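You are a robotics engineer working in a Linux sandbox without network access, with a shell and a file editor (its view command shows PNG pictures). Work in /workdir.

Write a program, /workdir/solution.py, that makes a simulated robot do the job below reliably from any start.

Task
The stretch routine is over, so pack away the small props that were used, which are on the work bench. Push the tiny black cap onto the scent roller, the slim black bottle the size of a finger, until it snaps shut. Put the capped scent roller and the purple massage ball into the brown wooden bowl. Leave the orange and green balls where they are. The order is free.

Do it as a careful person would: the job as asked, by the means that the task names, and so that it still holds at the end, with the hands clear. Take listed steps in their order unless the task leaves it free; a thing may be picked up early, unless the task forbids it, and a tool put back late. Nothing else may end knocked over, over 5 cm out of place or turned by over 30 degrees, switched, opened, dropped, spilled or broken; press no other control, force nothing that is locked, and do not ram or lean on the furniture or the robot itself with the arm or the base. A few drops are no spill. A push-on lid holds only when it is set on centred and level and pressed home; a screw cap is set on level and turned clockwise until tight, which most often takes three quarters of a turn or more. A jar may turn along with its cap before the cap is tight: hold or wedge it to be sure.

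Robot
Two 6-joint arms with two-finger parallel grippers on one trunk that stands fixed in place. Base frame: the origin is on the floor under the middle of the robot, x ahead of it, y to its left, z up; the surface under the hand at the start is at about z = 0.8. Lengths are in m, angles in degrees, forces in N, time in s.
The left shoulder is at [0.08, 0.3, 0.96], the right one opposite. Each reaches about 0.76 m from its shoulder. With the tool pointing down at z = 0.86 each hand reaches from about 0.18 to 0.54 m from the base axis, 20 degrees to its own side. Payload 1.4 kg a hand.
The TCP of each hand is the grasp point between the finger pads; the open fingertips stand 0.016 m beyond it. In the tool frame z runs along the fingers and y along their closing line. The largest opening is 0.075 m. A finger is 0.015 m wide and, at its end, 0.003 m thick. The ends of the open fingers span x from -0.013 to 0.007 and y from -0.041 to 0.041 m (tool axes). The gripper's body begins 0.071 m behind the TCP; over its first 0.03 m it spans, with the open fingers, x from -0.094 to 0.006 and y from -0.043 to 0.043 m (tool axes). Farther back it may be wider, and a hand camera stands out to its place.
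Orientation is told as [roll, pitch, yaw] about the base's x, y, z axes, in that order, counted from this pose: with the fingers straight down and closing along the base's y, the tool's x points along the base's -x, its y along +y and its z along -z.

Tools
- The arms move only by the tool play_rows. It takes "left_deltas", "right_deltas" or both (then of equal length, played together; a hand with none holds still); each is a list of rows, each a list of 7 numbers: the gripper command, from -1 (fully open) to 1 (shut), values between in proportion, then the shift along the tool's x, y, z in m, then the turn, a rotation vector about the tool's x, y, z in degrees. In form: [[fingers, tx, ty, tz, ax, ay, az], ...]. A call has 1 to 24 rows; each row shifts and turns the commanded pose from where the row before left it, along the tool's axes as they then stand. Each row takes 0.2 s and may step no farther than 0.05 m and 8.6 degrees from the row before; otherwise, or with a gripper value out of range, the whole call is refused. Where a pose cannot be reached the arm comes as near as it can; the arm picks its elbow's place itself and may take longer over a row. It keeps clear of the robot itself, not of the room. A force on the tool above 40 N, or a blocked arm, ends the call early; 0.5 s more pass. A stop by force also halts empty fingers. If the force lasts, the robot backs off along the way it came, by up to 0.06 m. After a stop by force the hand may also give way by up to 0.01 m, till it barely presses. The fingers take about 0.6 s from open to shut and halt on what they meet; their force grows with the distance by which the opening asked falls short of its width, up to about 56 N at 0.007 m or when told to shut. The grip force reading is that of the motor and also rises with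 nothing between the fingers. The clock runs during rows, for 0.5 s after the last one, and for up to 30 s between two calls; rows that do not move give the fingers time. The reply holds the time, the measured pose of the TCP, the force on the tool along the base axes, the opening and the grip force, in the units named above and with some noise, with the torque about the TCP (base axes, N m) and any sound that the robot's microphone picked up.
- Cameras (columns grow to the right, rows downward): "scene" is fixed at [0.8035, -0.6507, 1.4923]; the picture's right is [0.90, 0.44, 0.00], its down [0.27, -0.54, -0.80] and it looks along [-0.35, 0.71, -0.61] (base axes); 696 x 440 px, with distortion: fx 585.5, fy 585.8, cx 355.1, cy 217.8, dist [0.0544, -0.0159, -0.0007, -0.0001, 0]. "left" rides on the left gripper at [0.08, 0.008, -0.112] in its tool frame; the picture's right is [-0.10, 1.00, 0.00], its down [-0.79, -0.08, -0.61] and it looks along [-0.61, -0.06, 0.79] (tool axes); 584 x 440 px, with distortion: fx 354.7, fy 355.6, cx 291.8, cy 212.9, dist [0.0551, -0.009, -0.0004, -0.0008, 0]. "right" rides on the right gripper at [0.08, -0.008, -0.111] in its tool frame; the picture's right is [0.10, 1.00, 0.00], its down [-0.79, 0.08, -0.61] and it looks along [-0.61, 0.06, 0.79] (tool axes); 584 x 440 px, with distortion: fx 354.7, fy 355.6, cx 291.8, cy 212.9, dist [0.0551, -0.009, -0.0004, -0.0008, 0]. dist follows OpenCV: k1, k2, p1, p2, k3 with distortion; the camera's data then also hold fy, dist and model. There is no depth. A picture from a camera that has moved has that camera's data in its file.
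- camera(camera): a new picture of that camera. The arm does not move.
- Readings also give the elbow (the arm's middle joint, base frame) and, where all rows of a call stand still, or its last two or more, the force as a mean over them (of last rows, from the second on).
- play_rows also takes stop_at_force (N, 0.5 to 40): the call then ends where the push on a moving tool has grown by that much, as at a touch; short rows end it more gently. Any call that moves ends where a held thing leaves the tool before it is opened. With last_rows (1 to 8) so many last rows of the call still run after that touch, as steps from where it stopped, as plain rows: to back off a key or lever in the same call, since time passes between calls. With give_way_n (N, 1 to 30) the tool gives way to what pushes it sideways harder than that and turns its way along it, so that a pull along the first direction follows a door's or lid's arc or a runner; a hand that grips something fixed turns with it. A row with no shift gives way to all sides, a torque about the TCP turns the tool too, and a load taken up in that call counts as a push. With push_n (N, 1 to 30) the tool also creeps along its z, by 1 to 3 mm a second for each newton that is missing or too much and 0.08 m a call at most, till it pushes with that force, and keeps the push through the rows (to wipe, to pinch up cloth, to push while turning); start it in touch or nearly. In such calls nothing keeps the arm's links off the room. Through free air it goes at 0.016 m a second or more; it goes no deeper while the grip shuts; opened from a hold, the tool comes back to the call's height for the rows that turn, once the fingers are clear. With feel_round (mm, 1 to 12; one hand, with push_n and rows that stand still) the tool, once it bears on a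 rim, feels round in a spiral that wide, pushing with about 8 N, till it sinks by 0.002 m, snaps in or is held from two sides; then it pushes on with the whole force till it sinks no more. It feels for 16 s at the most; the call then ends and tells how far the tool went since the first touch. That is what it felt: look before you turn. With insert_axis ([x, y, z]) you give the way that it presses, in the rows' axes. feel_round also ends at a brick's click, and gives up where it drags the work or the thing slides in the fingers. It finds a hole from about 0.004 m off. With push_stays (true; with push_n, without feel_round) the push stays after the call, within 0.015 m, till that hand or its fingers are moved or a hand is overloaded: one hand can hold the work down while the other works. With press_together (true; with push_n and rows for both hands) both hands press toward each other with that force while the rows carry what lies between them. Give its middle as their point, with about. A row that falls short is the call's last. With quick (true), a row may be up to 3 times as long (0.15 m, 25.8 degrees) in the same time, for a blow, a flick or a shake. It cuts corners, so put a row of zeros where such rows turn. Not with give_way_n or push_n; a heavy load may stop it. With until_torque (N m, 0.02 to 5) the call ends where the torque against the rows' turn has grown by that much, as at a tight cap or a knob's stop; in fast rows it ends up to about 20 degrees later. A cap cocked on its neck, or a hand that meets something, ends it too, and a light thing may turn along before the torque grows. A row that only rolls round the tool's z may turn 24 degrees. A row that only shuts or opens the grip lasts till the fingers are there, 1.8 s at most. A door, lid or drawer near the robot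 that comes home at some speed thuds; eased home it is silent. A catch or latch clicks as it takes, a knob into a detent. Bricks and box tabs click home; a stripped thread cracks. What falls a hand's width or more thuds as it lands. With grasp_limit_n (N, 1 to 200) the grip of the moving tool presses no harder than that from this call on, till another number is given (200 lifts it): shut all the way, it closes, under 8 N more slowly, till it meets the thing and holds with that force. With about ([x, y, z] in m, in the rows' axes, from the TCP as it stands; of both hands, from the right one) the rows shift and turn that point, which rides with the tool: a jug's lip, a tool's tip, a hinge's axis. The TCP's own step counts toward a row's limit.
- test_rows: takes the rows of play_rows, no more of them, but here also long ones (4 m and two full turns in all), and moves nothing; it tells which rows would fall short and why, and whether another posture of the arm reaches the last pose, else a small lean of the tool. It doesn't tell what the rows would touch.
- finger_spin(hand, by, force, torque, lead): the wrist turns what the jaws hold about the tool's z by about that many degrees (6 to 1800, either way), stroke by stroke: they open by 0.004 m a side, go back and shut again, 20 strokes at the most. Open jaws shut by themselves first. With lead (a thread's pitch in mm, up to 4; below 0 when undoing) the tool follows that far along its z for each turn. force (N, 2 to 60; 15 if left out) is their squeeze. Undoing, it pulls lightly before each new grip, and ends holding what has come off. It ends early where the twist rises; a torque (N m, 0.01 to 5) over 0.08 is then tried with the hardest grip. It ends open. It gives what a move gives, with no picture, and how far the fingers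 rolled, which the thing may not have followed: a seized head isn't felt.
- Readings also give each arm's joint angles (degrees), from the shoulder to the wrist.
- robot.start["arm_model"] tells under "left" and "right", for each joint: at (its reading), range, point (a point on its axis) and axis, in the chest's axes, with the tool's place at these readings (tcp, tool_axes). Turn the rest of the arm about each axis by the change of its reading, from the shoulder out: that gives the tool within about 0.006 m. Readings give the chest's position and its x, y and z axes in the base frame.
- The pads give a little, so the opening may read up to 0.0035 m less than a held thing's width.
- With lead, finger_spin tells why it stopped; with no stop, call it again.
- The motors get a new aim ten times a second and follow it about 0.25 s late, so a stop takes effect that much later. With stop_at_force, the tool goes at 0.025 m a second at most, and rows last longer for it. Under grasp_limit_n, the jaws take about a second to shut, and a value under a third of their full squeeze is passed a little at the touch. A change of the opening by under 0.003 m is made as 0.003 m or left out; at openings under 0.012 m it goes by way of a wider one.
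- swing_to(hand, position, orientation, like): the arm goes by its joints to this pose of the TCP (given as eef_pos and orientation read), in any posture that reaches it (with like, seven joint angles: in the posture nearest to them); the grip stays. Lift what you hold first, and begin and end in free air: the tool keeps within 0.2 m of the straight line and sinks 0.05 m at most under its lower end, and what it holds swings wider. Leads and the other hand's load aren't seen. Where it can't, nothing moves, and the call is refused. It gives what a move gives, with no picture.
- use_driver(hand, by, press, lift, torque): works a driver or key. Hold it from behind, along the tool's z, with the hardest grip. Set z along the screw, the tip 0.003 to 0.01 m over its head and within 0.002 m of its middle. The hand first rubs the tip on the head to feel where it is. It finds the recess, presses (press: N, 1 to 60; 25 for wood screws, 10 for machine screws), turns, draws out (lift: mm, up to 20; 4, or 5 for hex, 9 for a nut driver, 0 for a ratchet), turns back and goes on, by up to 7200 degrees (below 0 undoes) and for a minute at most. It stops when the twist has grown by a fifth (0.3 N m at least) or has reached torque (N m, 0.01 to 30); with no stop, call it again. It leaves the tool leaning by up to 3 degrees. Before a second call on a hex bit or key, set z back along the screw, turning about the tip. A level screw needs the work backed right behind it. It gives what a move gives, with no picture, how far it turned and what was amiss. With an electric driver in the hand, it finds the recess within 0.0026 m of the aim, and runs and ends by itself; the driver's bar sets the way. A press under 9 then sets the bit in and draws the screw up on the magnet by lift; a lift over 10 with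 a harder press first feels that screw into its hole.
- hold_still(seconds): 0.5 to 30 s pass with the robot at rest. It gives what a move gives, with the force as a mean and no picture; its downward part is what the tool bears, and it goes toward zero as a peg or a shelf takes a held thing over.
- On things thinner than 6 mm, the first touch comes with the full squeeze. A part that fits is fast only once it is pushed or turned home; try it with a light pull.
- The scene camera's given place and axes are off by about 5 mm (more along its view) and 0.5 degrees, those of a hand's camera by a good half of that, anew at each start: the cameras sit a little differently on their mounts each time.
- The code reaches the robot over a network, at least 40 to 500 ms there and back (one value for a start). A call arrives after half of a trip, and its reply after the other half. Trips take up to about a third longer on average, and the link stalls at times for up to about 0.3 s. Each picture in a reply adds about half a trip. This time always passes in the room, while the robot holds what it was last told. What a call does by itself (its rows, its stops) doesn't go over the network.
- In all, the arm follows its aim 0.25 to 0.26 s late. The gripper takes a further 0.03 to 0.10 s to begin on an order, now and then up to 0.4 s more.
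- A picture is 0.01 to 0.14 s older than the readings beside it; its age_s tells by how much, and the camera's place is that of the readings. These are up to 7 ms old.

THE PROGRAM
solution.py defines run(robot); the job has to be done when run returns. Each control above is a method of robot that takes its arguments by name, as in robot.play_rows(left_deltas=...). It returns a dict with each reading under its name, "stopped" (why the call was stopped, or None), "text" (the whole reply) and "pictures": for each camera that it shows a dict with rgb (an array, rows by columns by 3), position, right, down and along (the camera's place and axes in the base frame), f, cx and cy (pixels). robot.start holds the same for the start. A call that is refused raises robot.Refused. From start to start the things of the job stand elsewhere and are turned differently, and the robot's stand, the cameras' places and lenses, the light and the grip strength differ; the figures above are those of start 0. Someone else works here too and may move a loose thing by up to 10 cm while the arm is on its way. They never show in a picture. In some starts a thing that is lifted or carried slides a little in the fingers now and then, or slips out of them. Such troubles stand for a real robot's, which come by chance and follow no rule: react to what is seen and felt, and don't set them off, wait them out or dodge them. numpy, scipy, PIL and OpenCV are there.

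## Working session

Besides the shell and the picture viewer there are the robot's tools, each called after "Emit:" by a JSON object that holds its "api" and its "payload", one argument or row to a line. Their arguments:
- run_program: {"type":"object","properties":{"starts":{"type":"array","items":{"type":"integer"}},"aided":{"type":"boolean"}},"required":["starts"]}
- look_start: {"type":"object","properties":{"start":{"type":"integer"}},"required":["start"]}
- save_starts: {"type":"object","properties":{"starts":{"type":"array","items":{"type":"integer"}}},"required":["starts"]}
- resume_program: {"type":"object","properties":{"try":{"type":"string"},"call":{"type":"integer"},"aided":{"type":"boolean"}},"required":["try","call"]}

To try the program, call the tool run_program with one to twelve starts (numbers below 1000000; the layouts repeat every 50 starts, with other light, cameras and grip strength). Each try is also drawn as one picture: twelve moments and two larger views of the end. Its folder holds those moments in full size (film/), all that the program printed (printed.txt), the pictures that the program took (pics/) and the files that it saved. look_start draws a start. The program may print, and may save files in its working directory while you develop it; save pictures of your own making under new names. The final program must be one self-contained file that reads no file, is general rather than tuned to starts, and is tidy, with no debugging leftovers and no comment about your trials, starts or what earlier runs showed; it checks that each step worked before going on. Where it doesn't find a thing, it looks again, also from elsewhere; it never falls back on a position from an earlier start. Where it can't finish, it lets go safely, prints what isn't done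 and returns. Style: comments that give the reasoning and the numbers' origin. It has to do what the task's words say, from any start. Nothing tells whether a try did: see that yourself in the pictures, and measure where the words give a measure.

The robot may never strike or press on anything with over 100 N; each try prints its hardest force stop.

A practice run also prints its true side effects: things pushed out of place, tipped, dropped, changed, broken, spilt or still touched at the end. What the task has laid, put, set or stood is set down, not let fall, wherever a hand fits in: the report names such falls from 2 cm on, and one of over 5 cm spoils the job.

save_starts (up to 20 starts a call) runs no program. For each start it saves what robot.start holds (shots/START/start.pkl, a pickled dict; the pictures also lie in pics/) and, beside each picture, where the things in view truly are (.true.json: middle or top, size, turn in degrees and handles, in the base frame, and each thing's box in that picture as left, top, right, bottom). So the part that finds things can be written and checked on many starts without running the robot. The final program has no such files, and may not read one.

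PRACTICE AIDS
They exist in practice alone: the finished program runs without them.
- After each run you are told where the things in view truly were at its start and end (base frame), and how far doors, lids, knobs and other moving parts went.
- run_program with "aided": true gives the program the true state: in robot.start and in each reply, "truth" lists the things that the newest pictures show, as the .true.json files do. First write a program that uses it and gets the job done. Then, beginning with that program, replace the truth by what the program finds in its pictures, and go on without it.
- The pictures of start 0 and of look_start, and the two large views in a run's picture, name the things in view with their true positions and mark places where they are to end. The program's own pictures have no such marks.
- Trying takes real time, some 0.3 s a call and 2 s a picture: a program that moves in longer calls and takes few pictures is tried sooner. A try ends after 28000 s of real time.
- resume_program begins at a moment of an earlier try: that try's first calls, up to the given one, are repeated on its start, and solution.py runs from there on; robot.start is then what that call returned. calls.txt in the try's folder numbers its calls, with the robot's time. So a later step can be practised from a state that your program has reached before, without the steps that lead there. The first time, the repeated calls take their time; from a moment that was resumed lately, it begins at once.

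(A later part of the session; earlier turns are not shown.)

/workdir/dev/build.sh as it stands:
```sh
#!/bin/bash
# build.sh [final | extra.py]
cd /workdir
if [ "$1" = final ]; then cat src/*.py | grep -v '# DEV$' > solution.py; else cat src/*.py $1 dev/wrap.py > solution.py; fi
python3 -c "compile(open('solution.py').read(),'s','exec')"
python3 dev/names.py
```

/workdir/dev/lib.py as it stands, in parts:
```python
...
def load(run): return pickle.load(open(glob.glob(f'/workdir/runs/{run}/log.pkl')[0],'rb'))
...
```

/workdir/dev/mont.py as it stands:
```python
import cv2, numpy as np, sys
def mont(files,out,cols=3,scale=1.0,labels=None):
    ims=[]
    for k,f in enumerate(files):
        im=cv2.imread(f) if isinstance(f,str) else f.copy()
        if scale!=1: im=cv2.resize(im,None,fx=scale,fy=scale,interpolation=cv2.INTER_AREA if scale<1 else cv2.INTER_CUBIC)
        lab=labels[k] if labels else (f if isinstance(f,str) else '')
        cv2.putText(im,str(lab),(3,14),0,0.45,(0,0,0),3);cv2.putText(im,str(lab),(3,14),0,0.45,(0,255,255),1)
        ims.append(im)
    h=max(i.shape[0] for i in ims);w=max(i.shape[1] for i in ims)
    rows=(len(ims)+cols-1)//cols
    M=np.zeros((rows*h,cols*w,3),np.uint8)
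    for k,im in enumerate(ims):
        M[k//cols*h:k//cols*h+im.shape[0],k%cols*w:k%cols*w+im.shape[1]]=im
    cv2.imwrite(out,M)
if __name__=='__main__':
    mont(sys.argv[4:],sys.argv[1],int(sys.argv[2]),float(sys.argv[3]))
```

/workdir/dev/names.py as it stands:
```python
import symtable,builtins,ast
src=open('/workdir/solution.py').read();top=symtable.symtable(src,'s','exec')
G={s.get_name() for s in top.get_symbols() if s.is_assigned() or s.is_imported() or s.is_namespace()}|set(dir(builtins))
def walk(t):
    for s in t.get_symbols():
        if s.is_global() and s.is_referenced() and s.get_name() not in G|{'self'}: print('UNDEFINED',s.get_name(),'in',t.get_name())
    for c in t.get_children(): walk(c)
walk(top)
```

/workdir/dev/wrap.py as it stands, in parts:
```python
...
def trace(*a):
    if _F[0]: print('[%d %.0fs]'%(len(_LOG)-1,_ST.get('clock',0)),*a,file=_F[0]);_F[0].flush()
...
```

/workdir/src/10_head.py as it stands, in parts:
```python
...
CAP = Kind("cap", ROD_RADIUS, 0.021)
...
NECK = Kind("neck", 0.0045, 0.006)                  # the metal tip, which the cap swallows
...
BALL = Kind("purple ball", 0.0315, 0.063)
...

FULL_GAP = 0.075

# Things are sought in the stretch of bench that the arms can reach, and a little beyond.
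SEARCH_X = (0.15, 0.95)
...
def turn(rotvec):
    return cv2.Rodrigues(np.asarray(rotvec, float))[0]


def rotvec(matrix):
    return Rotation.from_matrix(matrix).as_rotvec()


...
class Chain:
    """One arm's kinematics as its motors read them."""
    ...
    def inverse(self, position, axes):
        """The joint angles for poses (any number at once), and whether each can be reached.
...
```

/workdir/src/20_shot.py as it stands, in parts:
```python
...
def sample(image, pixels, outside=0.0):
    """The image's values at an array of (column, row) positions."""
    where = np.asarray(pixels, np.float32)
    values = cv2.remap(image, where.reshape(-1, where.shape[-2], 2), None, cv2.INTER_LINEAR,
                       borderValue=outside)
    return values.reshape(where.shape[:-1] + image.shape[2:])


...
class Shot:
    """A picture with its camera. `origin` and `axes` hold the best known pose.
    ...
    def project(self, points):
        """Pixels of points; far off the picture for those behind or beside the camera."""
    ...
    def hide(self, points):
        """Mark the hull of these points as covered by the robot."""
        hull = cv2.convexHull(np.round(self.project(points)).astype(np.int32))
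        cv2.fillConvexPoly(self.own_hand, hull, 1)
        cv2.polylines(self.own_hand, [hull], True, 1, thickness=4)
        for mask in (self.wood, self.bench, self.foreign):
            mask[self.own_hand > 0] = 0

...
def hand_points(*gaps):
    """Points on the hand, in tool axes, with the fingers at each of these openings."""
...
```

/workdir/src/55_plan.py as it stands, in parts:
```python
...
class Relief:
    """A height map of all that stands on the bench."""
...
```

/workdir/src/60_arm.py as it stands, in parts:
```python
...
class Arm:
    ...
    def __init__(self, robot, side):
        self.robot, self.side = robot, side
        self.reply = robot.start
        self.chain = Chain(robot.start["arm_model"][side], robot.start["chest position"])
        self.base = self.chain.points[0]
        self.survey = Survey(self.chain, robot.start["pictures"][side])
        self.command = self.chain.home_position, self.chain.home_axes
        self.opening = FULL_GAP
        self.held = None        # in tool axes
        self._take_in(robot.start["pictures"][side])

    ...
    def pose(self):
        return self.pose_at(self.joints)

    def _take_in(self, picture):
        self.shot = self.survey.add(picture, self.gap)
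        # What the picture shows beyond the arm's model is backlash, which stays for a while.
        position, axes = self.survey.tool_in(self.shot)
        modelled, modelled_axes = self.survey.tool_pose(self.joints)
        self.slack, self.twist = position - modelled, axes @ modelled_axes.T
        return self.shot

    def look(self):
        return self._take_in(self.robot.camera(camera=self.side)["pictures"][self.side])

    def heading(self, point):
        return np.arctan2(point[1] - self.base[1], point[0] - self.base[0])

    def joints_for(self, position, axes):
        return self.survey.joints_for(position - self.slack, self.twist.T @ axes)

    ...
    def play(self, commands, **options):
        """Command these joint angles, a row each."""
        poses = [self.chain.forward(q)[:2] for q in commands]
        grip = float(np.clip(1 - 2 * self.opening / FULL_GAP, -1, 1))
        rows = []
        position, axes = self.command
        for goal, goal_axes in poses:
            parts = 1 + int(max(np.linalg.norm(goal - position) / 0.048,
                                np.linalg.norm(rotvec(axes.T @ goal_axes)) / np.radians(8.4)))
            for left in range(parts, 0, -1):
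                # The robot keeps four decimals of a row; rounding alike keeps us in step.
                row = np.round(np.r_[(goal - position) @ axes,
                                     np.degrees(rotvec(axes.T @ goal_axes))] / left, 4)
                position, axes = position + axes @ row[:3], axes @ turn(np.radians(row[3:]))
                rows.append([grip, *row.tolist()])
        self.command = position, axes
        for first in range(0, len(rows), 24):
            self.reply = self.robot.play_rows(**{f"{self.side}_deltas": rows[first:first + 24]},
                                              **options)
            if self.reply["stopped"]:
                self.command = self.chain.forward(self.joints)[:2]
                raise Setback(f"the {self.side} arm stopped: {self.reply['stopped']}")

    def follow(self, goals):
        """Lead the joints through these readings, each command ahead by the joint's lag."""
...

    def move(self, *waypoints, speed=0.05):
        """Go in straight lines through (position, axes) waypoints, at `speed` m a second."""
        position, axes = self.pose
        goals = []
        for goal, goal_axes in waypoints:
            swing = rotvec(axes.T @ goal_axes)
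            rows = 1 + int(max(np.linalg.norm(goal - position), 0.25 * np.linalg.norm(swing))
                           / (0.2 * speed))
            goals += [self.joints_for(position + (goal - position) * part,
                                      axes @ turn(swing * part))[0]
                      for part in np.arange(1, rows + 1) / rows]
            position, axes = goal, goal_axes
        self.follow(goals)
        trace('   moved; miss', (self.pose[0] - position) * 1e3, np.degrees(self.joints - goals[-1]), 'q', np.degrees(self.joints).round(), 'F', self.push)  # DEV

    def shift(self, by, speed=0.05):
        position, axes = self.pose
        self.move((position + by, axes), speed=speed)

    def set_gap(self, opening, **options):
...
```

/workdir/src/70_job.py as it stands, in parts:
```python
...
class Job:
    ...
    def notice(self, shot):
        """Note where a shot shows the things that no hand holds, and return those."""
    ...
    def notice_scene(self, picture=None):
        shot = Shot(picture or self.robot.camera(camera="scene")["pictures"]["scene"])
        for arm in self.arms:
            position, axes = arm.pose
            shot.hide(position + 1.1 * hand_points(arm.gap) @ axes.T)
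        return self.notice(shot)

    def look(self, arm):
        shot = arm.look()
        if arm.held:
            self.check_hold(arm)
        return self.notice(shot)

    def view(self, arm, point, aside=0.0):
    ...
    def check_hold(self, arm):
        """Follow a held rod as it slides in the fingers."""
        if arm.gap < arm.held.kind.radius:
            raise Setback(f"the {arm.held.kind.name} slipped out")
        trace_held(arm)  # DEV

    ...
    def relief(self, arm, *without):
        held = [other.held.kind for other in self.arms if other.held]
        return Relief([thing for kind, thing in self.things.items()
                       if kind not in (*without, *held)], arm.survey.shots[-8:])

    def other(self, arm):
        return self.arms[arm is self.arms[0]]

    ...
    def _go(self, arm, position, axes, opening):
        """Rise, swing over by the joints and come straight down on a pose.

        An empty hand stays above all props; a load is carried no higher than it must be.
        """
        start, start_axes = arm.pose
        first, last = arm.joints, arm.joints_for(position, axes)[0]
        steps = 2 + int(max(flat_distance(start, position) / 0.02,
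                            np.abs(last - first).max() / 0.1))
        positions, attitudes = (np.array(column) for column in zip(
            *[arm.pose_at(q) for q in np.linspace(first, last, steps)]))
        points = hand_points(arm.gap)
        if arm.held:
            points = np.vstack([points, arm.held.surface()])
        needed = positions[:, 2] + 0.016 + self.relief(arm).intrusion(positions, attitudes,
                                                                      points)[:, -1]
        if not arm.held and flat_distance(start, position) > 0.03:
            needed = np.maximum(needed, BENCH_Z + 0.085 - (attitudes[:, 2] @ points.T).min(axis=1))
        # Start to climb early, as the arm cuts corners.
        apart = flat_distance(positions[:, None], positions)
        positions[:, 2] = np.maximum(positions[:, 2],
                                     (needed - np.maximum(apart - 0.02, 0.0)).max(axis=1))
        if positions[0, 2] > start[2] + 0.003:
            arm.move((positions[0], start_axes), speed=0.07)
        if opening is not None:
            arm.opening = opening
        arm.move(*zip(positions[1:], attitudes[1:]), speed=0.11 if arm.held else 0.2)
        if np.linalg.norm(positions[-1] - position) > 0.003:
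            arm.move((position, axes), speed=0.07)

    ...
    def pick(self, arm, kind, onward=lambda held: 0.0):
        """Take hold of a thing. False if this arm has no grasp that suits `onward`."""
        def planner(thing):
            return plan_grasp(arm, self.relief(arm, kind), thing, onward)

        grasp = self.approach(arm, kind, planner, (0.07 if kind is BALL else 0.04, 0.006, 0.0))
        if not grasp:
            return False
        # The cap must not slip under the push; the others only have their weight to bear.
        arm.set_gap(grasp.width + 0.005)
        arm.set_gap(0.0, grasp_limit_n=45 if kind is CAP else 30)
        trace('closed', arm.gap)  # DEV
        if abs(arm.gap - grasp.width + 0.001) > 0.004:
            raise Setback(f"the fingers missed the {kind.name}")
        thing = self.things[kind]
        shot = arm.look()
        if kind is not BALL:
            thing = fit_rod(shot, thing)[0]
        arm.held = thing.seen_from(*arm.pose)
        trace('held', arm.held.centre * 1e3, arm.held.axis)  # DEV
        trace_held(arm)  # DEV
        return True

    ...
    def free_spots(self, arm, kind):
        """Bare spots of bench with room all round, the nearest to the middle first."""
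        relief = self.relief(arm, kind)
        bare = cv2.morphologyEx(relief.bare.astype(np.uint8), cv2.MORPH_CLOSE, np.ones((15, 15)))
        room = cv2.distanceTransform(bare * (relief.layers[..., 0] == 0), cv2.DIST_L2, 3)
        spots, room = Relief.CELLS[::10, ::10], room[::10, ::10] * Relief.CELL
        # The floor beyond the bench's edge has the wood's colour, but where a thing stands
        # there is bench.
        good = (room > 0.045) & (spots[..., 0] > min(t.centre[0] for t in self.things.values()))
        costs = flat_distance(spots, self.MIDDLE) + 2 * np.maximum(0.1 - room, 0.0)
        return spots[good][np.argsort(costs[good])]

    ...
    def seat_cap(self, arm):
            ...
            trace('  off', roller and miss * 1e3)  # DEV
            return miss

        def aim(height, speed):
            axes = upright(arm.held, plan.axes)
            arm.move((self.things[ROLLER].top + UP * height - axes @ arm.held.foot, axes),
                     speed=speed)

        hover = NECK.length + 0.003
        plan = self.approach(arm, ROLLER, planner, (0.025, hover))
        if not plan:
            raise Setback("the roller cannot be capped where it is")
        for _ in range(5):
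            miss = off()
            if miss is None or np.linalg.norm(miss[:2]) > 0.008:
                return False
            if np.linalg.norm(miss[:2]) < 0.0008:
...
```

Emit:
{"api": "run_program", "payload": {
  "starts": [0],
  "aided": true
}}

```text
start 0: the program crashed; ended at 121 s after 94 calls; force stops 0; side effects: massage ball purple is still touched; picture: runs/010_start0/film.png
truly, at the start (base frame, m): scent roller middle [0.55, -0.236, 0.824], turned 177.0 degrees; massage ball middle [0.339, 0.073, 0.831], turned -151.0 degrees; ball bowl middle [0.621, 0.145, 0.828], turned 44.0 degrees; add key middle [0.581, -0.305, 0.859], slid to -0.0 (shut 0.0, open 0.002); hold timer middle [0.575, -0.345, 0.829], turned -90.0 degrees; roller cap middle [0.45, -0.12, 0.81], turned 0.0 degrees; sponge middle [0.675, -0.325, 0.816]; yoga block middle [0.665, 0.485, 0.838], turned -9.0 degrees; mat spray trigger middle [0.76, -0.319, 0.98], turned to -0.0 degrees (shut 0.0, open 20.0); stretch strap middle [0.731, -0.499, 0.819], its own corners [[0.568, -0.465, 0.802], [0.761, -0.52, 0.801], [0.761, -0.52, 0.841], [0.568, -0.425, 0.802]], 21% lying open; mat spray middle [0.79, -0.315, 0.912], turned 8.0 degrees
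truly, at the end (base frame, m): scent roller middle [0.639, 0.163, 0.813], turned 144.0 degrees; massage ball middle [0.339, 0.073, 0.829], turned -151.0 degrees; ball bowl middle [0.621, 0.145, 0.828], turned 44.0 degrees; middle bench drawer middle [0.5, 0.05, 0.668], slid to 0.0 (shut 0.0, open 0.36); strap ring middle [0.547, -0.445, 0.802], turned 0.0 degrees; roller cap middle [0.623, 0.139, 0.813], turned -36.0 degrees; hold timer middle [0.575, -0.345, 0.829], turned -90.0 degrees; add key middle [0.581, -0.305, 0.859], slid to -0.0 (shut 0.0, open 0.002); sponge middle [0.675, -0.325, 0.816]; right bench drawer middle [0.5, -0.697, 0.668], slid to 0.0 (shut 0.0, open 0.36)
truly, parts that move: add key slides from 0 (shut) to 2 (open) mm: -0 at the start, -0 to -0 on the way, -0 at the end; mat spray trigger turns from 0 (shut) to 20 (open) degrees: -0 at the start, -0 to -0 on the way, -0 at the end; clear key slides from 0 (shut) to 2 (open) mm: -0 at the start, -0 to -0 on the way, -0 at the end; start key slides from 0 (shut) to 2 (open) mm: -0 at the start, -0 to -0 on the way, -0 at the end; middle bench drawer slides from 0 (shut) to 360 (open) mm: 0 at the start, 0 to 0 on the way, 0 at the end; right bench drawer slides from 0 (shut) to 360 (open) mm: 0 at the start, 0 to 0 on the way, 0 at the end
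Traceback (most recent call last):
  File "solution.py", line 1520, in run
    try: _run(_Proxy(robot))
         ~~~~^^^^^^^^^^^^^^^
  File "solution.py", line 1482, in run
    job.pack(BALL)
    ~~~~~~~~^^^^^^
  File "solution.py", line 1463, in pack
    if not self.pick(arm, kind, self.grasp_for_bowl):
           ~~~~~~~~~^^^^^^^^^^^^^^^^^^^^^^^^^^^^^^^^
  File "solution.py", line 1293, in pick
    raise Setback(f"the fingers missed the {kind.name}")
<run_path>.Setback: the fingers missed the purple ball
```

```bash
cd /workdir && grep -v track runs/010_start0/log.txt | sed -n '8,$p' | grep -v '^ ' | sed -E 's/miss (\[[^]]*\]) \[[^]]*\]/\1/; s/ +/ /g' | cut -c1-190
```

```text
[5 8s] locate right cap
[6 11s] moved; [-0.44 0.55 -1.69] q [25. 27. 81. 74. 89. -3.] F -0.2
[7 11s] seen purple[336. 74.] e[-3. 1.]; cap[ 449. -121.] e[-1. -1.]; scent[ 550. -236.] e[-0. -0.];
[8 11s] seen purple[336. 74.] e[-3. 1.]; cap[ 449. -121.] e[-1. -1.]; scent[ 550. -236.] e[-0. -0.];
[8 11s] approach right cap (array([ 446.03, -121.6 , 822.43]), np.float64(0.9810626039645103))
[9 14s] moved; [ 0.17 0.48 -0.85] q [24. 33. 79. 55. 91. 5.] F -0.9
[10 15s] moved; [-0.51 0.3 -0.42] q [25. 35. 85. 47. 91. 5.] F 0.1
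[11 15s] seen cap[ 450. -121.] e[ 0. -1.]; scent[ 550. -237.] e[ 0. -1.];
[12 17s] moved; [-1.32 -0.44 -0.47] q [25. 38. 89. 41. 92. 6.] F 1.6
[13 17s] seen cap[ 450. -121.] e[ 0. -1.]; scent[ 550. -237.] e[ 0. -1.];
[14 18s] moved; [-0.68 -0.18 -0.32] q [24. 39. 89. 40. 92. 5.] F 2.5
[16 21s] closed 0.0126
[17 21s] held [-1.66 0. 11.04] [-0.26 -0. -0.97]
[17 21s] HELD true-est [-0.6 0.9 0.5] tilt 0 0 z [0.8, 0.821] gap 0.0126 tied True
[18 21s] HELD true-est [-0.6 1.1 0.5] tilt 0 0 z [0.8, 0.821] gap 0.0126 tied True
[18 21s] seen scent[ 550. -237.] e[ 0. -1.];
[18 21s] approach right scent roller (array([ 545.92, -237.23, 862.75]), np.float64(0.1846191449115106))
[19 23s] moved; [-2.07 -0.07 -4.02] q [25. 38. 88. 42. 92. 5.] F -2.4
[20 25s] moved; [-0.26 0.2 -0.6 ] q [ 7. 52. 51. 65. 91. 3.] F -0.1
[21 25s] HELD true-est [-1.1 1.1 -0. ] tilt 0 0 z [0.866, 0.887] gap 0.0126 tied True
[21 25s] seen scent[ 550. -237.] e[ 0. -1.];
[22 27s] moved; [-1.31 -0.11 -2.29] q [ 7. 51. 55. 61. 92. 3.] F 1.2
[23 27s] HELD true-est [-0.3 0.9 -0. ] tilt 0 0 z [0.849, 0.87] gap 0.0126 tied True
[23 27s] seen scent[ 550. -237.] e[ 0. -1.];
[23 27s] off [-1.04 -0.64 6.5 ]
[24 28s] moved; [-1.62 0.96 -1.47] q [ 8. 52. 54. 62. 92. 3.] F -0.7
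[25 28s] HELD true-est [-1.1 0.6 0.8] tilt 0 0 z [0.85, 0.871] gap 0.0126 tied True
[25 28s] seen scent[ 550. -237.] e[ 0. -1.];
[25 28s] off [-1.31 -0.67 7.69]
[26 30s] moved; [-0.01 0.02 -2.83] q [ 8. 52. 54. 61. 92. 3.] F 0.9
[27 30s] HELD true-est [-0.3 0.7 0.9] tilt 0 0 z [0.848, 0.869] gap 0.0126 tied True
[27 30s] seen scent[ 550. -237.] e[ 0. -1.];
[27 30s] off [ 0.12 -0.05 5.64]
[28 31s] moved; [-0.17 -0.29 -3.14] q [ 8. 52. 56. 60. 92. 3.] F 1.1
[29 31s] HELD true-est [-0.9 0.3 0.6] tilt 0 0 z [0.844, 0.865] gap 0.0126 tied True
[29 31s] seen scent[ 549. -236.] e[-0. -1.];
[29 31s] off [ 0.97 -0.28 0.88]
[30 32s] press 4 4.81 [-0.29 -1.2 -0.8 ] [-0.16 0.02 0.14 -0.06 -0.11 -0.1 ] ('er cap', [0.549, -0.236, 0.854], 0, [0.843, 0.864]) ('roller', [0.549, -0.235, 0.824], 0, [0.8, 0.848])
[31 34s] press 8 7.54 [-0.5 -0.1 -1.19] [ 0. 0.03 0.21 -0.11 -0. -0.1 ] ('er cap', [0.549, -0.236, 0.854], 0, [0.843, 0.864]) ('roller', [0.549, -0.235, 0.824], 0, [0.8, 0.848])
[32 35s] press 12 12.47 [-1.01 0.1 -1.79] [ 0.02 -0.27 0.9 -0.62 -0.01 0. ] ('er cap', [0.549, -0.236, 0.854], 0, [0.843, 0.864]) ('roller', [0.549, -0.235, 0.824], 0, [0.8, 0.848])
[33 36s] press 16 15.02 [-1.2 0.1 -2.6] [ 0.03 -0.28 1.11 -0.8 -0.01 -0.1 ] ('er cap', [0.549, -0.236, 0.854], 0, [0.843, 0.864]) ('roller', [0.549, -0.235, 0.824], 0, [0.8, 0.848])
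[34 37s] press 20 17.94 [-1.51 0.19 -3.3 ] [ 0.05 -0.12 0.96 -0.64 -0.02 -0.1 ] ('er cap', [0.549, -0.236, 0.854], 0, [0.843, 0.864]) ('roller', [0.549, -0.235, 0.824], 0, [0.8, 0.848])
[35 38s] REPLY None ['heard: snap']
[35 38s] press 24 21.38 [-2.21 -0.21 -4.69] [-0.02 0.24 0.6 -0.23 -0.13 -0.09] ('er cap', [0.549, -0.235, 0.853], 0, [0.842, 0.863]) ('roller', [0.549, -0.235, 0.824], 0, [0.8, 0.848])
[37 40s] HELD true-est [-0.7 0.3 0.7] tilt 0 0 z [0.842, 0.863] gap 0.0126 tied True
[37 40s] seen scent[ 547. -236.] e[-0. -0.];
[38 42s] moved; [-1.72 0.03 -2.39] q [ 8. 52. 54. 63. 92. 3.] F -1.9
[39 42s] lifted 1.0 0.6666666666666666 ('er cap', [0.545, -0.236, 0.864], 1, [0.853, 0.875]) ('roller', [0.545, -0.236, 0.835], 1, [0.811, 0.859])
[39 42s] handover [ inf 8.2 8.3 inf inf 8.6 8.7 8.81 inf inf 9.12 9.22 9.3 inf 10.7 inf 9.7 9.83 inf inf] [ 0.53 -0.17 0.8 ]
[40 44s] moved; [-0.88 0.01 -0.64] q [ 8. 52. 53. 64. 92. 3.] F -0.1
[41 46s] moved; [-1.22 0.97 -3.8 ] q [16. 51. 54. 63. 90. -3.] F 0.4
[42 46s] HELD true-est [ 0.1 0.7 -8.3] tilt 1 0 z [0.811, 0.86] gap 0.0126 tied True
[42 46s] seen
[43 47s] moved; [-1.59 -0.23 -2.41] q [16. 51. 57. 60. 90. -3.] F 0.0
[44 47s] HELD true-est [ 0.7 0.8 -8.1] tilt 1 0 z [0.8, 0.849] gap 0.0126 tied True
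[44 47s] seen
[45 48s] moved; [0.8 0.6 1.85] q [16. 51. 57. 59. 90. -3.] F 1.6
[46 48s] HELD true-est [ 0.2 1.5 -8.7] tilt 1 0 z [0.8, 0.848] gap 0.0126 tied True
[46 48s] seen
[46 48s] HELD true-est [ 0.2 1.5 -8.7] tilt 1 0 z [0.8, 0.848] gap 0.0126 tied True
[48 52s] moved; [ 0.72 0.02 -0.31] q [16. 52. 47. 69. 90. -3.] F -1.5
[48 52s] locate left bowl
[49 56s] moved; [-1.13 -0.77 0.41] q [-28. 13. 97. 72. 90. -2.] F 1.5
[50 60s] moved; [-0.66 0.45 0.18] q [14. 46. 49. 79. 89. -0.] F -1.6
[51 60s] seen bowl[613. 148.] e[-8. 3.];
[51 60s] locate left capped scent roller
[52 64s] moved; [1.63 0.59 0.76] q [43. 48. 44. 76. 87. -2.] F -2.4
[53 64s] seen capped[ 535. -172.] e[ 4. -5.];
[54 64s] seen capped[ 535. -172.] e[ 4. -5.];
[54 64s] approach left capped scent roller (array([ 529.49, -166.44, 857.63]), np.float64(7.9853243196266455))
[55 68s] moved; [0.5 0.14 3.04] q [44. 53. 61. 9. 87. -1.] F 1.4
[56 69s] moved; [0.61 0.92 0.72] q [44. 54. 63. 5. 87. -1.] F 2.0
[57 69s] seen capped[ 531. -165.] e[-0. 2.];
[57 69s] approach left capped scent roller (array([ 525. , -159.53, 857.63]), np.float64(7.987185197458402))
[58 71s] moved; [-1.04 2.44 -9.8 ] q [43. 52. 68. 3. 87. -1.] F -1.0
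[59 71s] seen capped[ 532. -165.] e[1. 2.];
[60 72s] moved; [-1.16 0.83 -1.75] q [43. 54. 70. -3. 86. -1.] F 2.6
[61 72s] seen capped[ 533. -165.] e[2. 2.];
[62 74s] moved; [ 0.73 -1.2 0.89] q [43. 55. 70. -3. 86. -1.] F 0.3
[64 76s] closed 0.0129
[65 76s] held [18.58 0.58 17.94] [-0.87 -0.01 -0.5 ]
[65 76s] HELD true-est [-1.2 -3.7 -8.7] tilt 0 0 z [0.8, 0.848] gap 0.0129 tied True
[66 76s] HELD true-est [-1.3 -3.9 -8.7] tilt 0 0 z [0.8, 0.848] gap 0.0129 tied True
[66 76s] seen
[66 76s] locate left bowl
[67 78s] moved; [-1.04 0.54 -9.12] q [43. 55. 69. -1. 86. -1.] F -3.5
[69 84s] moved; [-0.69 -1.21 0.42] q [ 6. 48. 44. 83. 88. -2.] F -0.9
[70 84s] HELD true-est [-6.1 1.4 -9.6] tilt 54 54 z [0.89, 0.934] gap 0.0129 tied True
[70 84s] seen bowl[619. 149.] e[-2. 4.];
[70 84s] lay fall 0.012377886985480924 5.199457028362875
[70 84s] approach left bowl (array([617.89, 146.24, 840.75]), np.float64(5.199457028362875))
[72 93s] moved; [2.64 2.27 0.33] q [ 19. 61. 32. 69. 89. -96.] F -0.3
[73 93s] HELD true-est [ 2.9 4.5 -7. ] tilt 65 65 z [0.869, 0.904] gap 0.0129 tied True
[73 93s] seen bowl[622. 145.] e[1. 0.];
[74 96s] moved; [-1.61 1.34 -5.18] q [ 20. 60. 47. 55. 90. -96.] F -0.2
[75 96s] HELD true-est [ 3.4 5.1 -7.2] tilt 65 65 z [0.81, 0.846] gap 0.0129 tied True
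[75 96s] seen bowl[621. 144.] e[-0. -1.];
[76 97s] moved; [1.22 0.63 3.56] q [ 20. 60. 49. 52. 91. -96.] F 1.3
[77 97s] HELD true-est [ 4.3 5.1 -7.1] tilt 66 66 z [0.805, 0.839] gap 0.0129 tied True
[77 97s] seen bowl[620. 142.] e[-1. -3.];
[77 97s] HELD true-est [ 4.3 5.1 -7.1] tilt 66 66 z [0.805, 0.839] gap 0.0129 tied True
[79 101s] moved; [ 0.32 2.3 -3.85] q [ 20. 61. 35. 66. 91. -96.] F -2.4
[80 102s] moved; [ 1.52 -0.73 0.39] q [ 20. 63. 31. 69. 91. -96.] F 0.8
[81 106s] moved; [-3.18 -0.17 -4.96] q [15. 48. 46. 82. 89. -1.] F -2.1
[82 106s] seen bowl[616. 148.] e[-5. 3.]; capped LYING[623. 167.] e[-16. 4.];
[82 106s] locate left bowl
[83 107s] moved; [-0.62 -0.15 0.58] q [14. 49. 44. 83. 88. -1.] F -1.0
[84 107s] seen bowl[612. 150.] e[-9. 5.]; capped LYING[624. 168.] e[-15. 5.];
[84 107s] locate left purple ball
[85 111s] moved; [ 0.19 -0.18 0.73] q [ 37. 11. 101. 70. 88. -3.] F 0.7
[86 111s] seen purple[342. 70.] e[ 3. -3.];
[87 111s] seen purple[342. 70.] e[ 3. -3.];
[87 111s] approach left purple ball (array([337.56, 72. , 831.5 ]), np.float64(0.011353108849941323))
[88 114s] moved; [ 0.56 -1.98 -1.24] q [37. 32. 82. 69. 88. 6.] F -1.4
[89 114s] seen purple[342. 71.] e[ 3. -2.];
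[90 116s] moved; [-1.03 0.04 -0.59] q [37. 36. 91. 56. 88. 6.] F 1.1
[91 116s] seen purple[342. 71.] e[ 3. -2.];
[92 118s] moved; [-1.12 -0.39 -0.55] q [37. 36. 92. 55. 88. 6.] F 1.5
[94 121s] closed 0.0573
[94 121s] Traceback (most recent call last):
<run_path>.Setback: the fingers missed the purple ball
```

View /workdir/runs/010_start0/film.png

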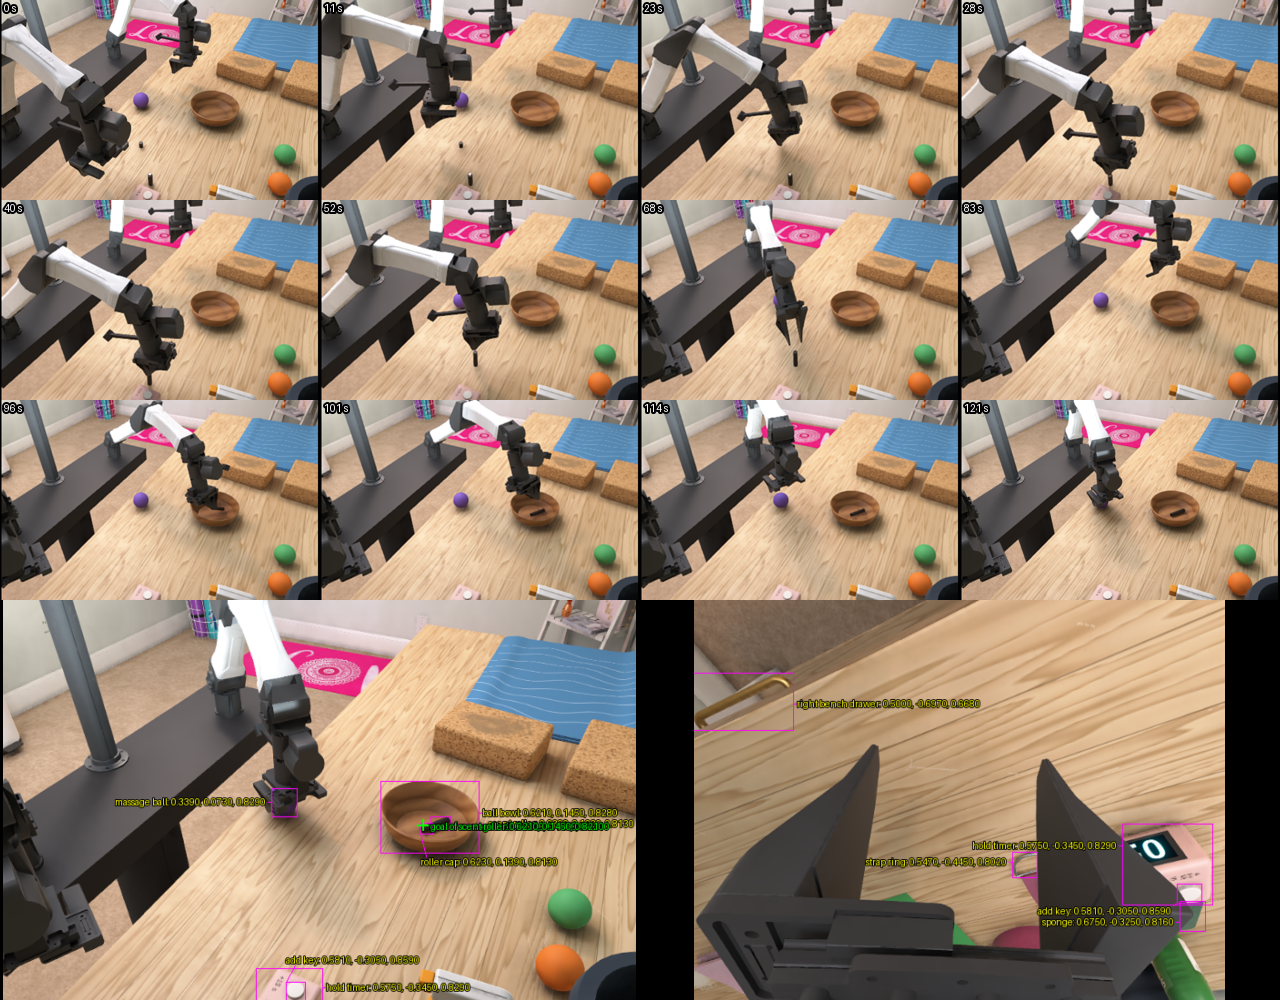

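```bash
cd /workdir/dev && cat > t10.py <<'E'
from lib import *
L=load(sys.argv[1]);st=L[0]['r']
for side in ('right','left'):
    ch=Chain(st['arm_model'][side],st['chest position']);p,a=ch.home_position,ch.home_axes;q=ch.home
    for k,c in enumerate(L):
        rows=c['k'].get(side+'_deltas')
        if rows:
            for r in rows: p,a=p+a@r[1:4],a@turn(np.radians(r[4:]))
            q2=np.radians(c['r'][side+'_joint angles'])[Chain.JOINTS]
            if len(sys.argv)<3 or int(sys.argv[2])<=k<=int(sys.argv[3]): print(side[0],k,len(rows),'moved',np.degrees(q2-q)[:5].round(1),'cmd-q',np.degrees(ch.inverse(p,a)[0]-q2)[:5])
            q=q2
E
python3 t10.py 010_start0 | sed 's/ \+/ /g' | grep -vE '^r 3[0-6]'
```

```text
r 3 3 moved [-0.1 -0.8 -2.6 3.6 0. ] cmd-q [ 0.11 -0.82 -0.4 0.24 -0.01]
r 4 9 moved [ 7.6 17.9 -37.8 19.7 0.3] cmd-q [ 0.14 0.73 -0.49 0.22 0.19]
r 6 8 moved [ 16.7 -17. 27.9 -9.2 -0.7] cmd-q [ 0.15 -0.7 0.13 0.02 -0.04]
r 9 6 moved [ -0.1 6.3 -1.9 -19.2 2. ] cmd-q [-0.02 0.54 -0.54 -0.11 0.63]
r 10 4 moved [ 0.2 1.9 6. -7.9 0.2] cmd-q [ 0.03 0.64 0.4 -0.26 0.44]
r 12 6 moved [-0.1 2.9 3.6 -6.3 0.5] cmd-q [-0.09 0.69 0.21 -0.33 0.08]
r 14 2 moved [ 0. 0.6 0.3 -1. 0. ] cmd-q [-0.15 0.63 0.46 -0.4 -0.02]
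r 15 2 moved [ 0. 0.1 0.3 -0.3 -0.1] cmd-q [-0.15 0.52 0.18 -0.1 0.07]
r 16 2 moved [-0.1 0. 0. 0. 0. ] cmd-q [-0.05 0.51 0.21 -0.11 0.07]
r 19 3 moved [ 0.1 -1. -1.3 2.7 0. ] cmd-q [-0.07 -1.05 -0.76 0.52 -0.02]
r 20 11 moved [-17.1 14.1 -37.2 22.7 -0.4] cmd-q [-0.09 0.75 -0.79 0.48 -0.12]
r 22 3 moved [ 0.1 -0.3 4.4 -4.2 0.2] cmd-q [-0.09 0.29 -0.81 0.57 0.22]
r 24 2 moved [ 0.1 0.5 -1.2 1.1 0. ] cmd-q [ 0.05 0.4 -0.33 -0.02 0. ]
r 26 2 moved [ 0.1 -0.1 0.6 -0.8 0.1] cmd-q [ 0.15 0.07 -0.57 0.35 0.28]
r 28 2 moved [ 0. -0.1 1.2 -1.2 -0.1] cmd-q [ 0.05 0.08 -0.3 0.45 0.08]
r 38 4 moved [ 0. 0. -2.6 3.1 0. ] cmd-q [-0.02 -0.87 -0.58 0.19 0. ]
r 40 2 moved [ 0. 0. -1. 1.2 0. ] cmd-q [ 0. -0.02 -0.31 0.08 -0. ]
r 41 5 moved [ 8.1 -0.4 1.6 -1.2 -1.3] cmd-q [-0.03 -0.72 -0.32 0.27 -0.59]
r 43 3 moved [ 0. -0.1 2.7 -2.8 -0.3] cmd-q [-0.17 0.08 -0.32 0.18 -0.52]
r 45 2 moved [-0.1 0. 0.2 -0.7 -0.3] cmd-q [-0.09 0.98 -0.17 -0.02 -0.15]
r 47 2 moved [ 0. 0. 0.5 -0.4 0.1] cmd-q [-0.1 0.96 -0.63 0.36 -0.26]
r 48 6 moved [ 0. 0.4 -10.2 10. 0. ] cmd-q [ 0.05 -1.29 0.72 -0.46 -0.02]
r 49 19 moved [-43.1 -38.8 49.8 3. 0.5] cmd-q [-0.08 -0.43 0.35 0.27 -0.02]
l 1 3 moved [ 0.1 -0.7 -2.6 3.5 -0. ] cmd-q [-0.08 -0.89 -0.31 0.12 0.1 ]
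l 2 10 moved [-28.4 -14.8 7.8 6.5 0.8] cmd-q [-0.47 -0.29 0.31 0.16 0.13]
l 50 17 moved [ 42.4 34.7 -50. 8.5 -1.4] cmd-q [ 0.2 0.54 -0.18 0.01 0.02]
l 52 14 moved [28.9 2.5 -4.6 -3. -2.1] cmd-q [ 0.29 0.8 -0.59 0.02 -0.27]
l 55 14 moved [ 0.2 4.5 16.6 -66.9 -0.7] cmd-q [ 0.19 0.79 0.81 -0.58 -0.08]
l 56 3 moved [ 0.1 1.3 2.5 -3.5 0.5] cmd-q [ 0.11 0.66 0.59 -0.53 -0.05]
l 58 2 moved [-0.2 -2.2 4.8 -2.2 -0.4] cmd-q [-0.09 -1.29 0.25 -0.59 -0.49]
l 60 4 moved [-0.1 2.1 2.5 -5.5 -0.3] cmd-q [-0.07 0.73 0.31 -0.59 -0.29]
l 62 2 moved [-0.1 1.2 -0.7 -1. 0. ] cmd-q [-0.07 0.47 0.04 -0.38 -0.01]
l 63 2 moved [0.1 0. 0. 0. 0. ] cmd-q [-0.16 0.46 0.06 -0.4 -0. ]
l 64 2 moved [-0.1 0. 0. 0. 0. ] cmd-q [-0.06 0.46 0.09 -0.42 0.01]
l 67 3 moved [ 0.1 -0.5 -1. 2.4 0. ] cmd-q [-0.05 -1.52 -0.33 0.21 -0.01]
l 68 24 moved [-35.9 -5.5 -23.6 80.5 1.5] cmd-q [-0.23 -1. -0.53 0.19 0.28]
l 69 2 moved [-1.7 -1.1 -0.7 3.7 0.2] cmd-q [-0.34 -0.24 -1.05 0.63 0.24]
l 71 24 moved [ 9.4 8.7 -8.1 -10.6 1.1] cmd-q [ 0.24 0.28 0.27 -0.31 0.21]
l 72 11 moved [ 3.8 4.3 -4.4 -3.6 0.3] cmd-q [ 0.42 -0.63 1.99 -1.44 0.3 ]
l 74 8 moved [ 0.8 -1. 15.4 -14.2 0.4] cmd-q [ 0.22 0.37 -0.01 -0.23 0.56]
l 76 3 moved [ 0.3 -0.2 2.2 -2.8 0.7] cmd-q [ 0.12 0.19 0.91 -0.58 0.05]
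l 78 2 moved [ 0. 0. 0. 0. -0.1] cmd-q [ 0.12 0.16 0.97 -0.62 0.16]
l 79 8 moved [ -0.3 0.9 -14.8 14.2 0. ] cmd-q [ 0.09 0.32 -0.59 0.47 0.02]
l 80 2 moved [ 0. 1.6 -4. 2.4 0. ] cmd-q [-0.01 -0.66 2.12 -0.95 0.01]
l 81 18 moved [ -4.6 -14.4 15.2 13.5 -1.7] cmd-q [-0.31 -1.11 0.06 -0.03 -0.52]
l 83 2 moved [-0.8 0.3 -1.8 1.4 -0.7] cmd-q [-0.24 0.7 -0.29 0.09 -0.45]
l 85 12 moved [ 22.7 -37.1 57. -13.7 -0.6] cmd-q [ 0.13 -0.69 0.62 -0.47 -0.09]
l 88 6 moved [ 0.3 20.8 -19.4 -1. 0.4] cmd-q [-0.15 0. 0.21 -0.56 0.17]
l 90 9 moved [ -0.2 3.5 9.3 -12.7 0. ] cmd-q [-0.33 0.52 0.49 -0.47 -0.39]
l 92 2 moved [-0.2 0.6 0.7 -1.3 0. ] cmd-q [-0.29 0.3 0.79 -0.69 -0.37]
l 93 2 moved [-0.1 0. 0.8 -0.5 -0.2] cmd-q [-0.19 0.28 0.03 -0.21 -0.17]
l 94 2 moved [ 0. 0.2 0.1 -0.4 -0.1] cmd-q [-0.19 0.06 -0.04 0.18 -0.07]
```

```bash
cd /workdir && python3 - <<'E'
p='src/60_arm.py';s=open(p).read()
a=s.index('    def move(');b=s.index('    def shift(')
s=s[:a]+'''    def move(self, *waypoints, speed=0.05):
        """Go in straight lines through (position, axes) waypoints, at most `speed` m a second.

        The move is eased in and out, as the soft arm would swing past a sudden stop.
        """
        poses = [self.pose, *waypoints]
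        legs = [(b[0] - a[0], rotvec(a[1].T @ b[1])) for a, b in itertools.pairwise(poses)]
        ends = np.cumsum([0.0] + [max(np.linalg.norm(shift), 0.25 * np.linalg.norm(swing), 1e-6)
                                  for shift, swing in legs])
        times = np.linspace(0, 1, 5 + int(1.5 * ends[-1] / (ROW_TIME * speed)))[1:]
        goals = []
        for at in np.interp(ends[-1] * times ** 2 * (3 - 2 * times), ends, range(len(ends))):
            k = min(int(at), len(legs) - 1)
            goals.append(self.joints_for(poses[k][0] + (at - k) * legs[k][0],
                                         poses[k][1] @ turn((at - k) * legs[k][1]))[0])
        self.follow(goals)
        trace('   moved', ((self.pose[0] - poses[-1][0]) * 1e3).round(1), 'q', np.degrees(self.joints).round(), 'F', self.push)  # DEV

'''+s[b:]
s=s.replace('''        self.command = position, axes
        for first''','''        self.command, self.seen = (position, axes), None
        for first''')
s=s.replace('''        self._take_in(robot.start''','''        self.seen = None        # what its camera has shown since it last moved
        self._take_in(robot.start''')
s=s.replace('''    def heading(self''','''    def viewpoints(self):
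        """The latest shots that were taken from different places."""
        shots = []
        for shot in reversed(self.survey.shots):
            if all(np.linalg.norm(shot.origin - other.origin) > 0.03 for other in shots):
                shots.append(shot)
        return shots[:8]

    def heading(self''')
open(p,'w').write(s)
p='src/10_head.py';s=open(p).read()
s=s.replace("FULL_GAP = 0.075\n","FULL_GAP = 0.075\nROW_TIME = 0.2\n")
open(p,'w').write(s)
p='src/70_job.py';s=open(p).read()
s=s.replace("arm.survey.shots[-8:]","arm.viewpoints()")
s=s.replace('''        shot = arm.look()
        if arm.held:
            self.check_hold(arm)
        return self.notice(shot)
''','''        if arm.seen is None:
            shot = arm.look()
            if arm.held:
                self.check_hold(arm)
            arm.seen = self.notice(shot)
        return arm.seen
''')
s=s.replace('''        shot = Shot(picture or self.robot.camera(camera="scene")["pictures"]["scene"])
        for arm in self.arms:
            position, axes = arm.pose
            shot.hide(position + 1.1 * hand_points(arm.gap) @ axes.T)
        return self.notice(shot)
''','''        self.scene = Shot(picture or self.robot.camera(camera="scene")["pictures"]["scene"])
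        for arm in self.arms:
            position, axes = arm.pose
            self.scene.hide(position + 1.1 * hand_points(arm.gap) @ axes.T)
        return self.notice(self.scene)
''')
s=s.replace("bare = cv2.morphologyEx(relief.bare.astype(np.uint8), cv2.MORPH_CLOSE, np.ones((15, 15)))","""bare = relief.bare | (sample(self.scene.bench, self.scene.project(Relief.CELLS)) > 0)
        bare = cv2.morphologyEx(bare.astype(np.uint8), cv2.MORPH_CLOSE, np.ones((15, 15)))""")
s=s.replace("grasp_limit_n=45 if kind is CAP else 30","grasp_limit_n={CAP: 45, BALL: 15}.get(kind, 30)")
s=s.replace("if abs(arm.gap - grasp.width + 0.001) > 0.004:","if not 0.75 * grasp.width < arm.gap < grasp.width + 0.003:")
s=s.replace("speed=0.11 if arm.held else 0.2","speed=0.16 if arm.held else 0.22")
s=s.replace("hover = NECK.length + 0.003","hover = NECK.length + 0.004")
open(p,'w').write(s)
E
cat > dev/v.sh <<'E'
#!/bin/bash
# v.sh run [grep -v pattern]
grep -vE "${2:-track|moved|seen}" /workdir/runs/$1/log.txt | sed -E 's/ +/ /g; s/np.float64//g; s/array//g; s/([0-9]\.[0-9]{4})[0-9]+/\1/g' | cut -c1-${3:-170}
E
chmod +x dev/v.sh; dev/build.sh
```

```text
(no output)
```

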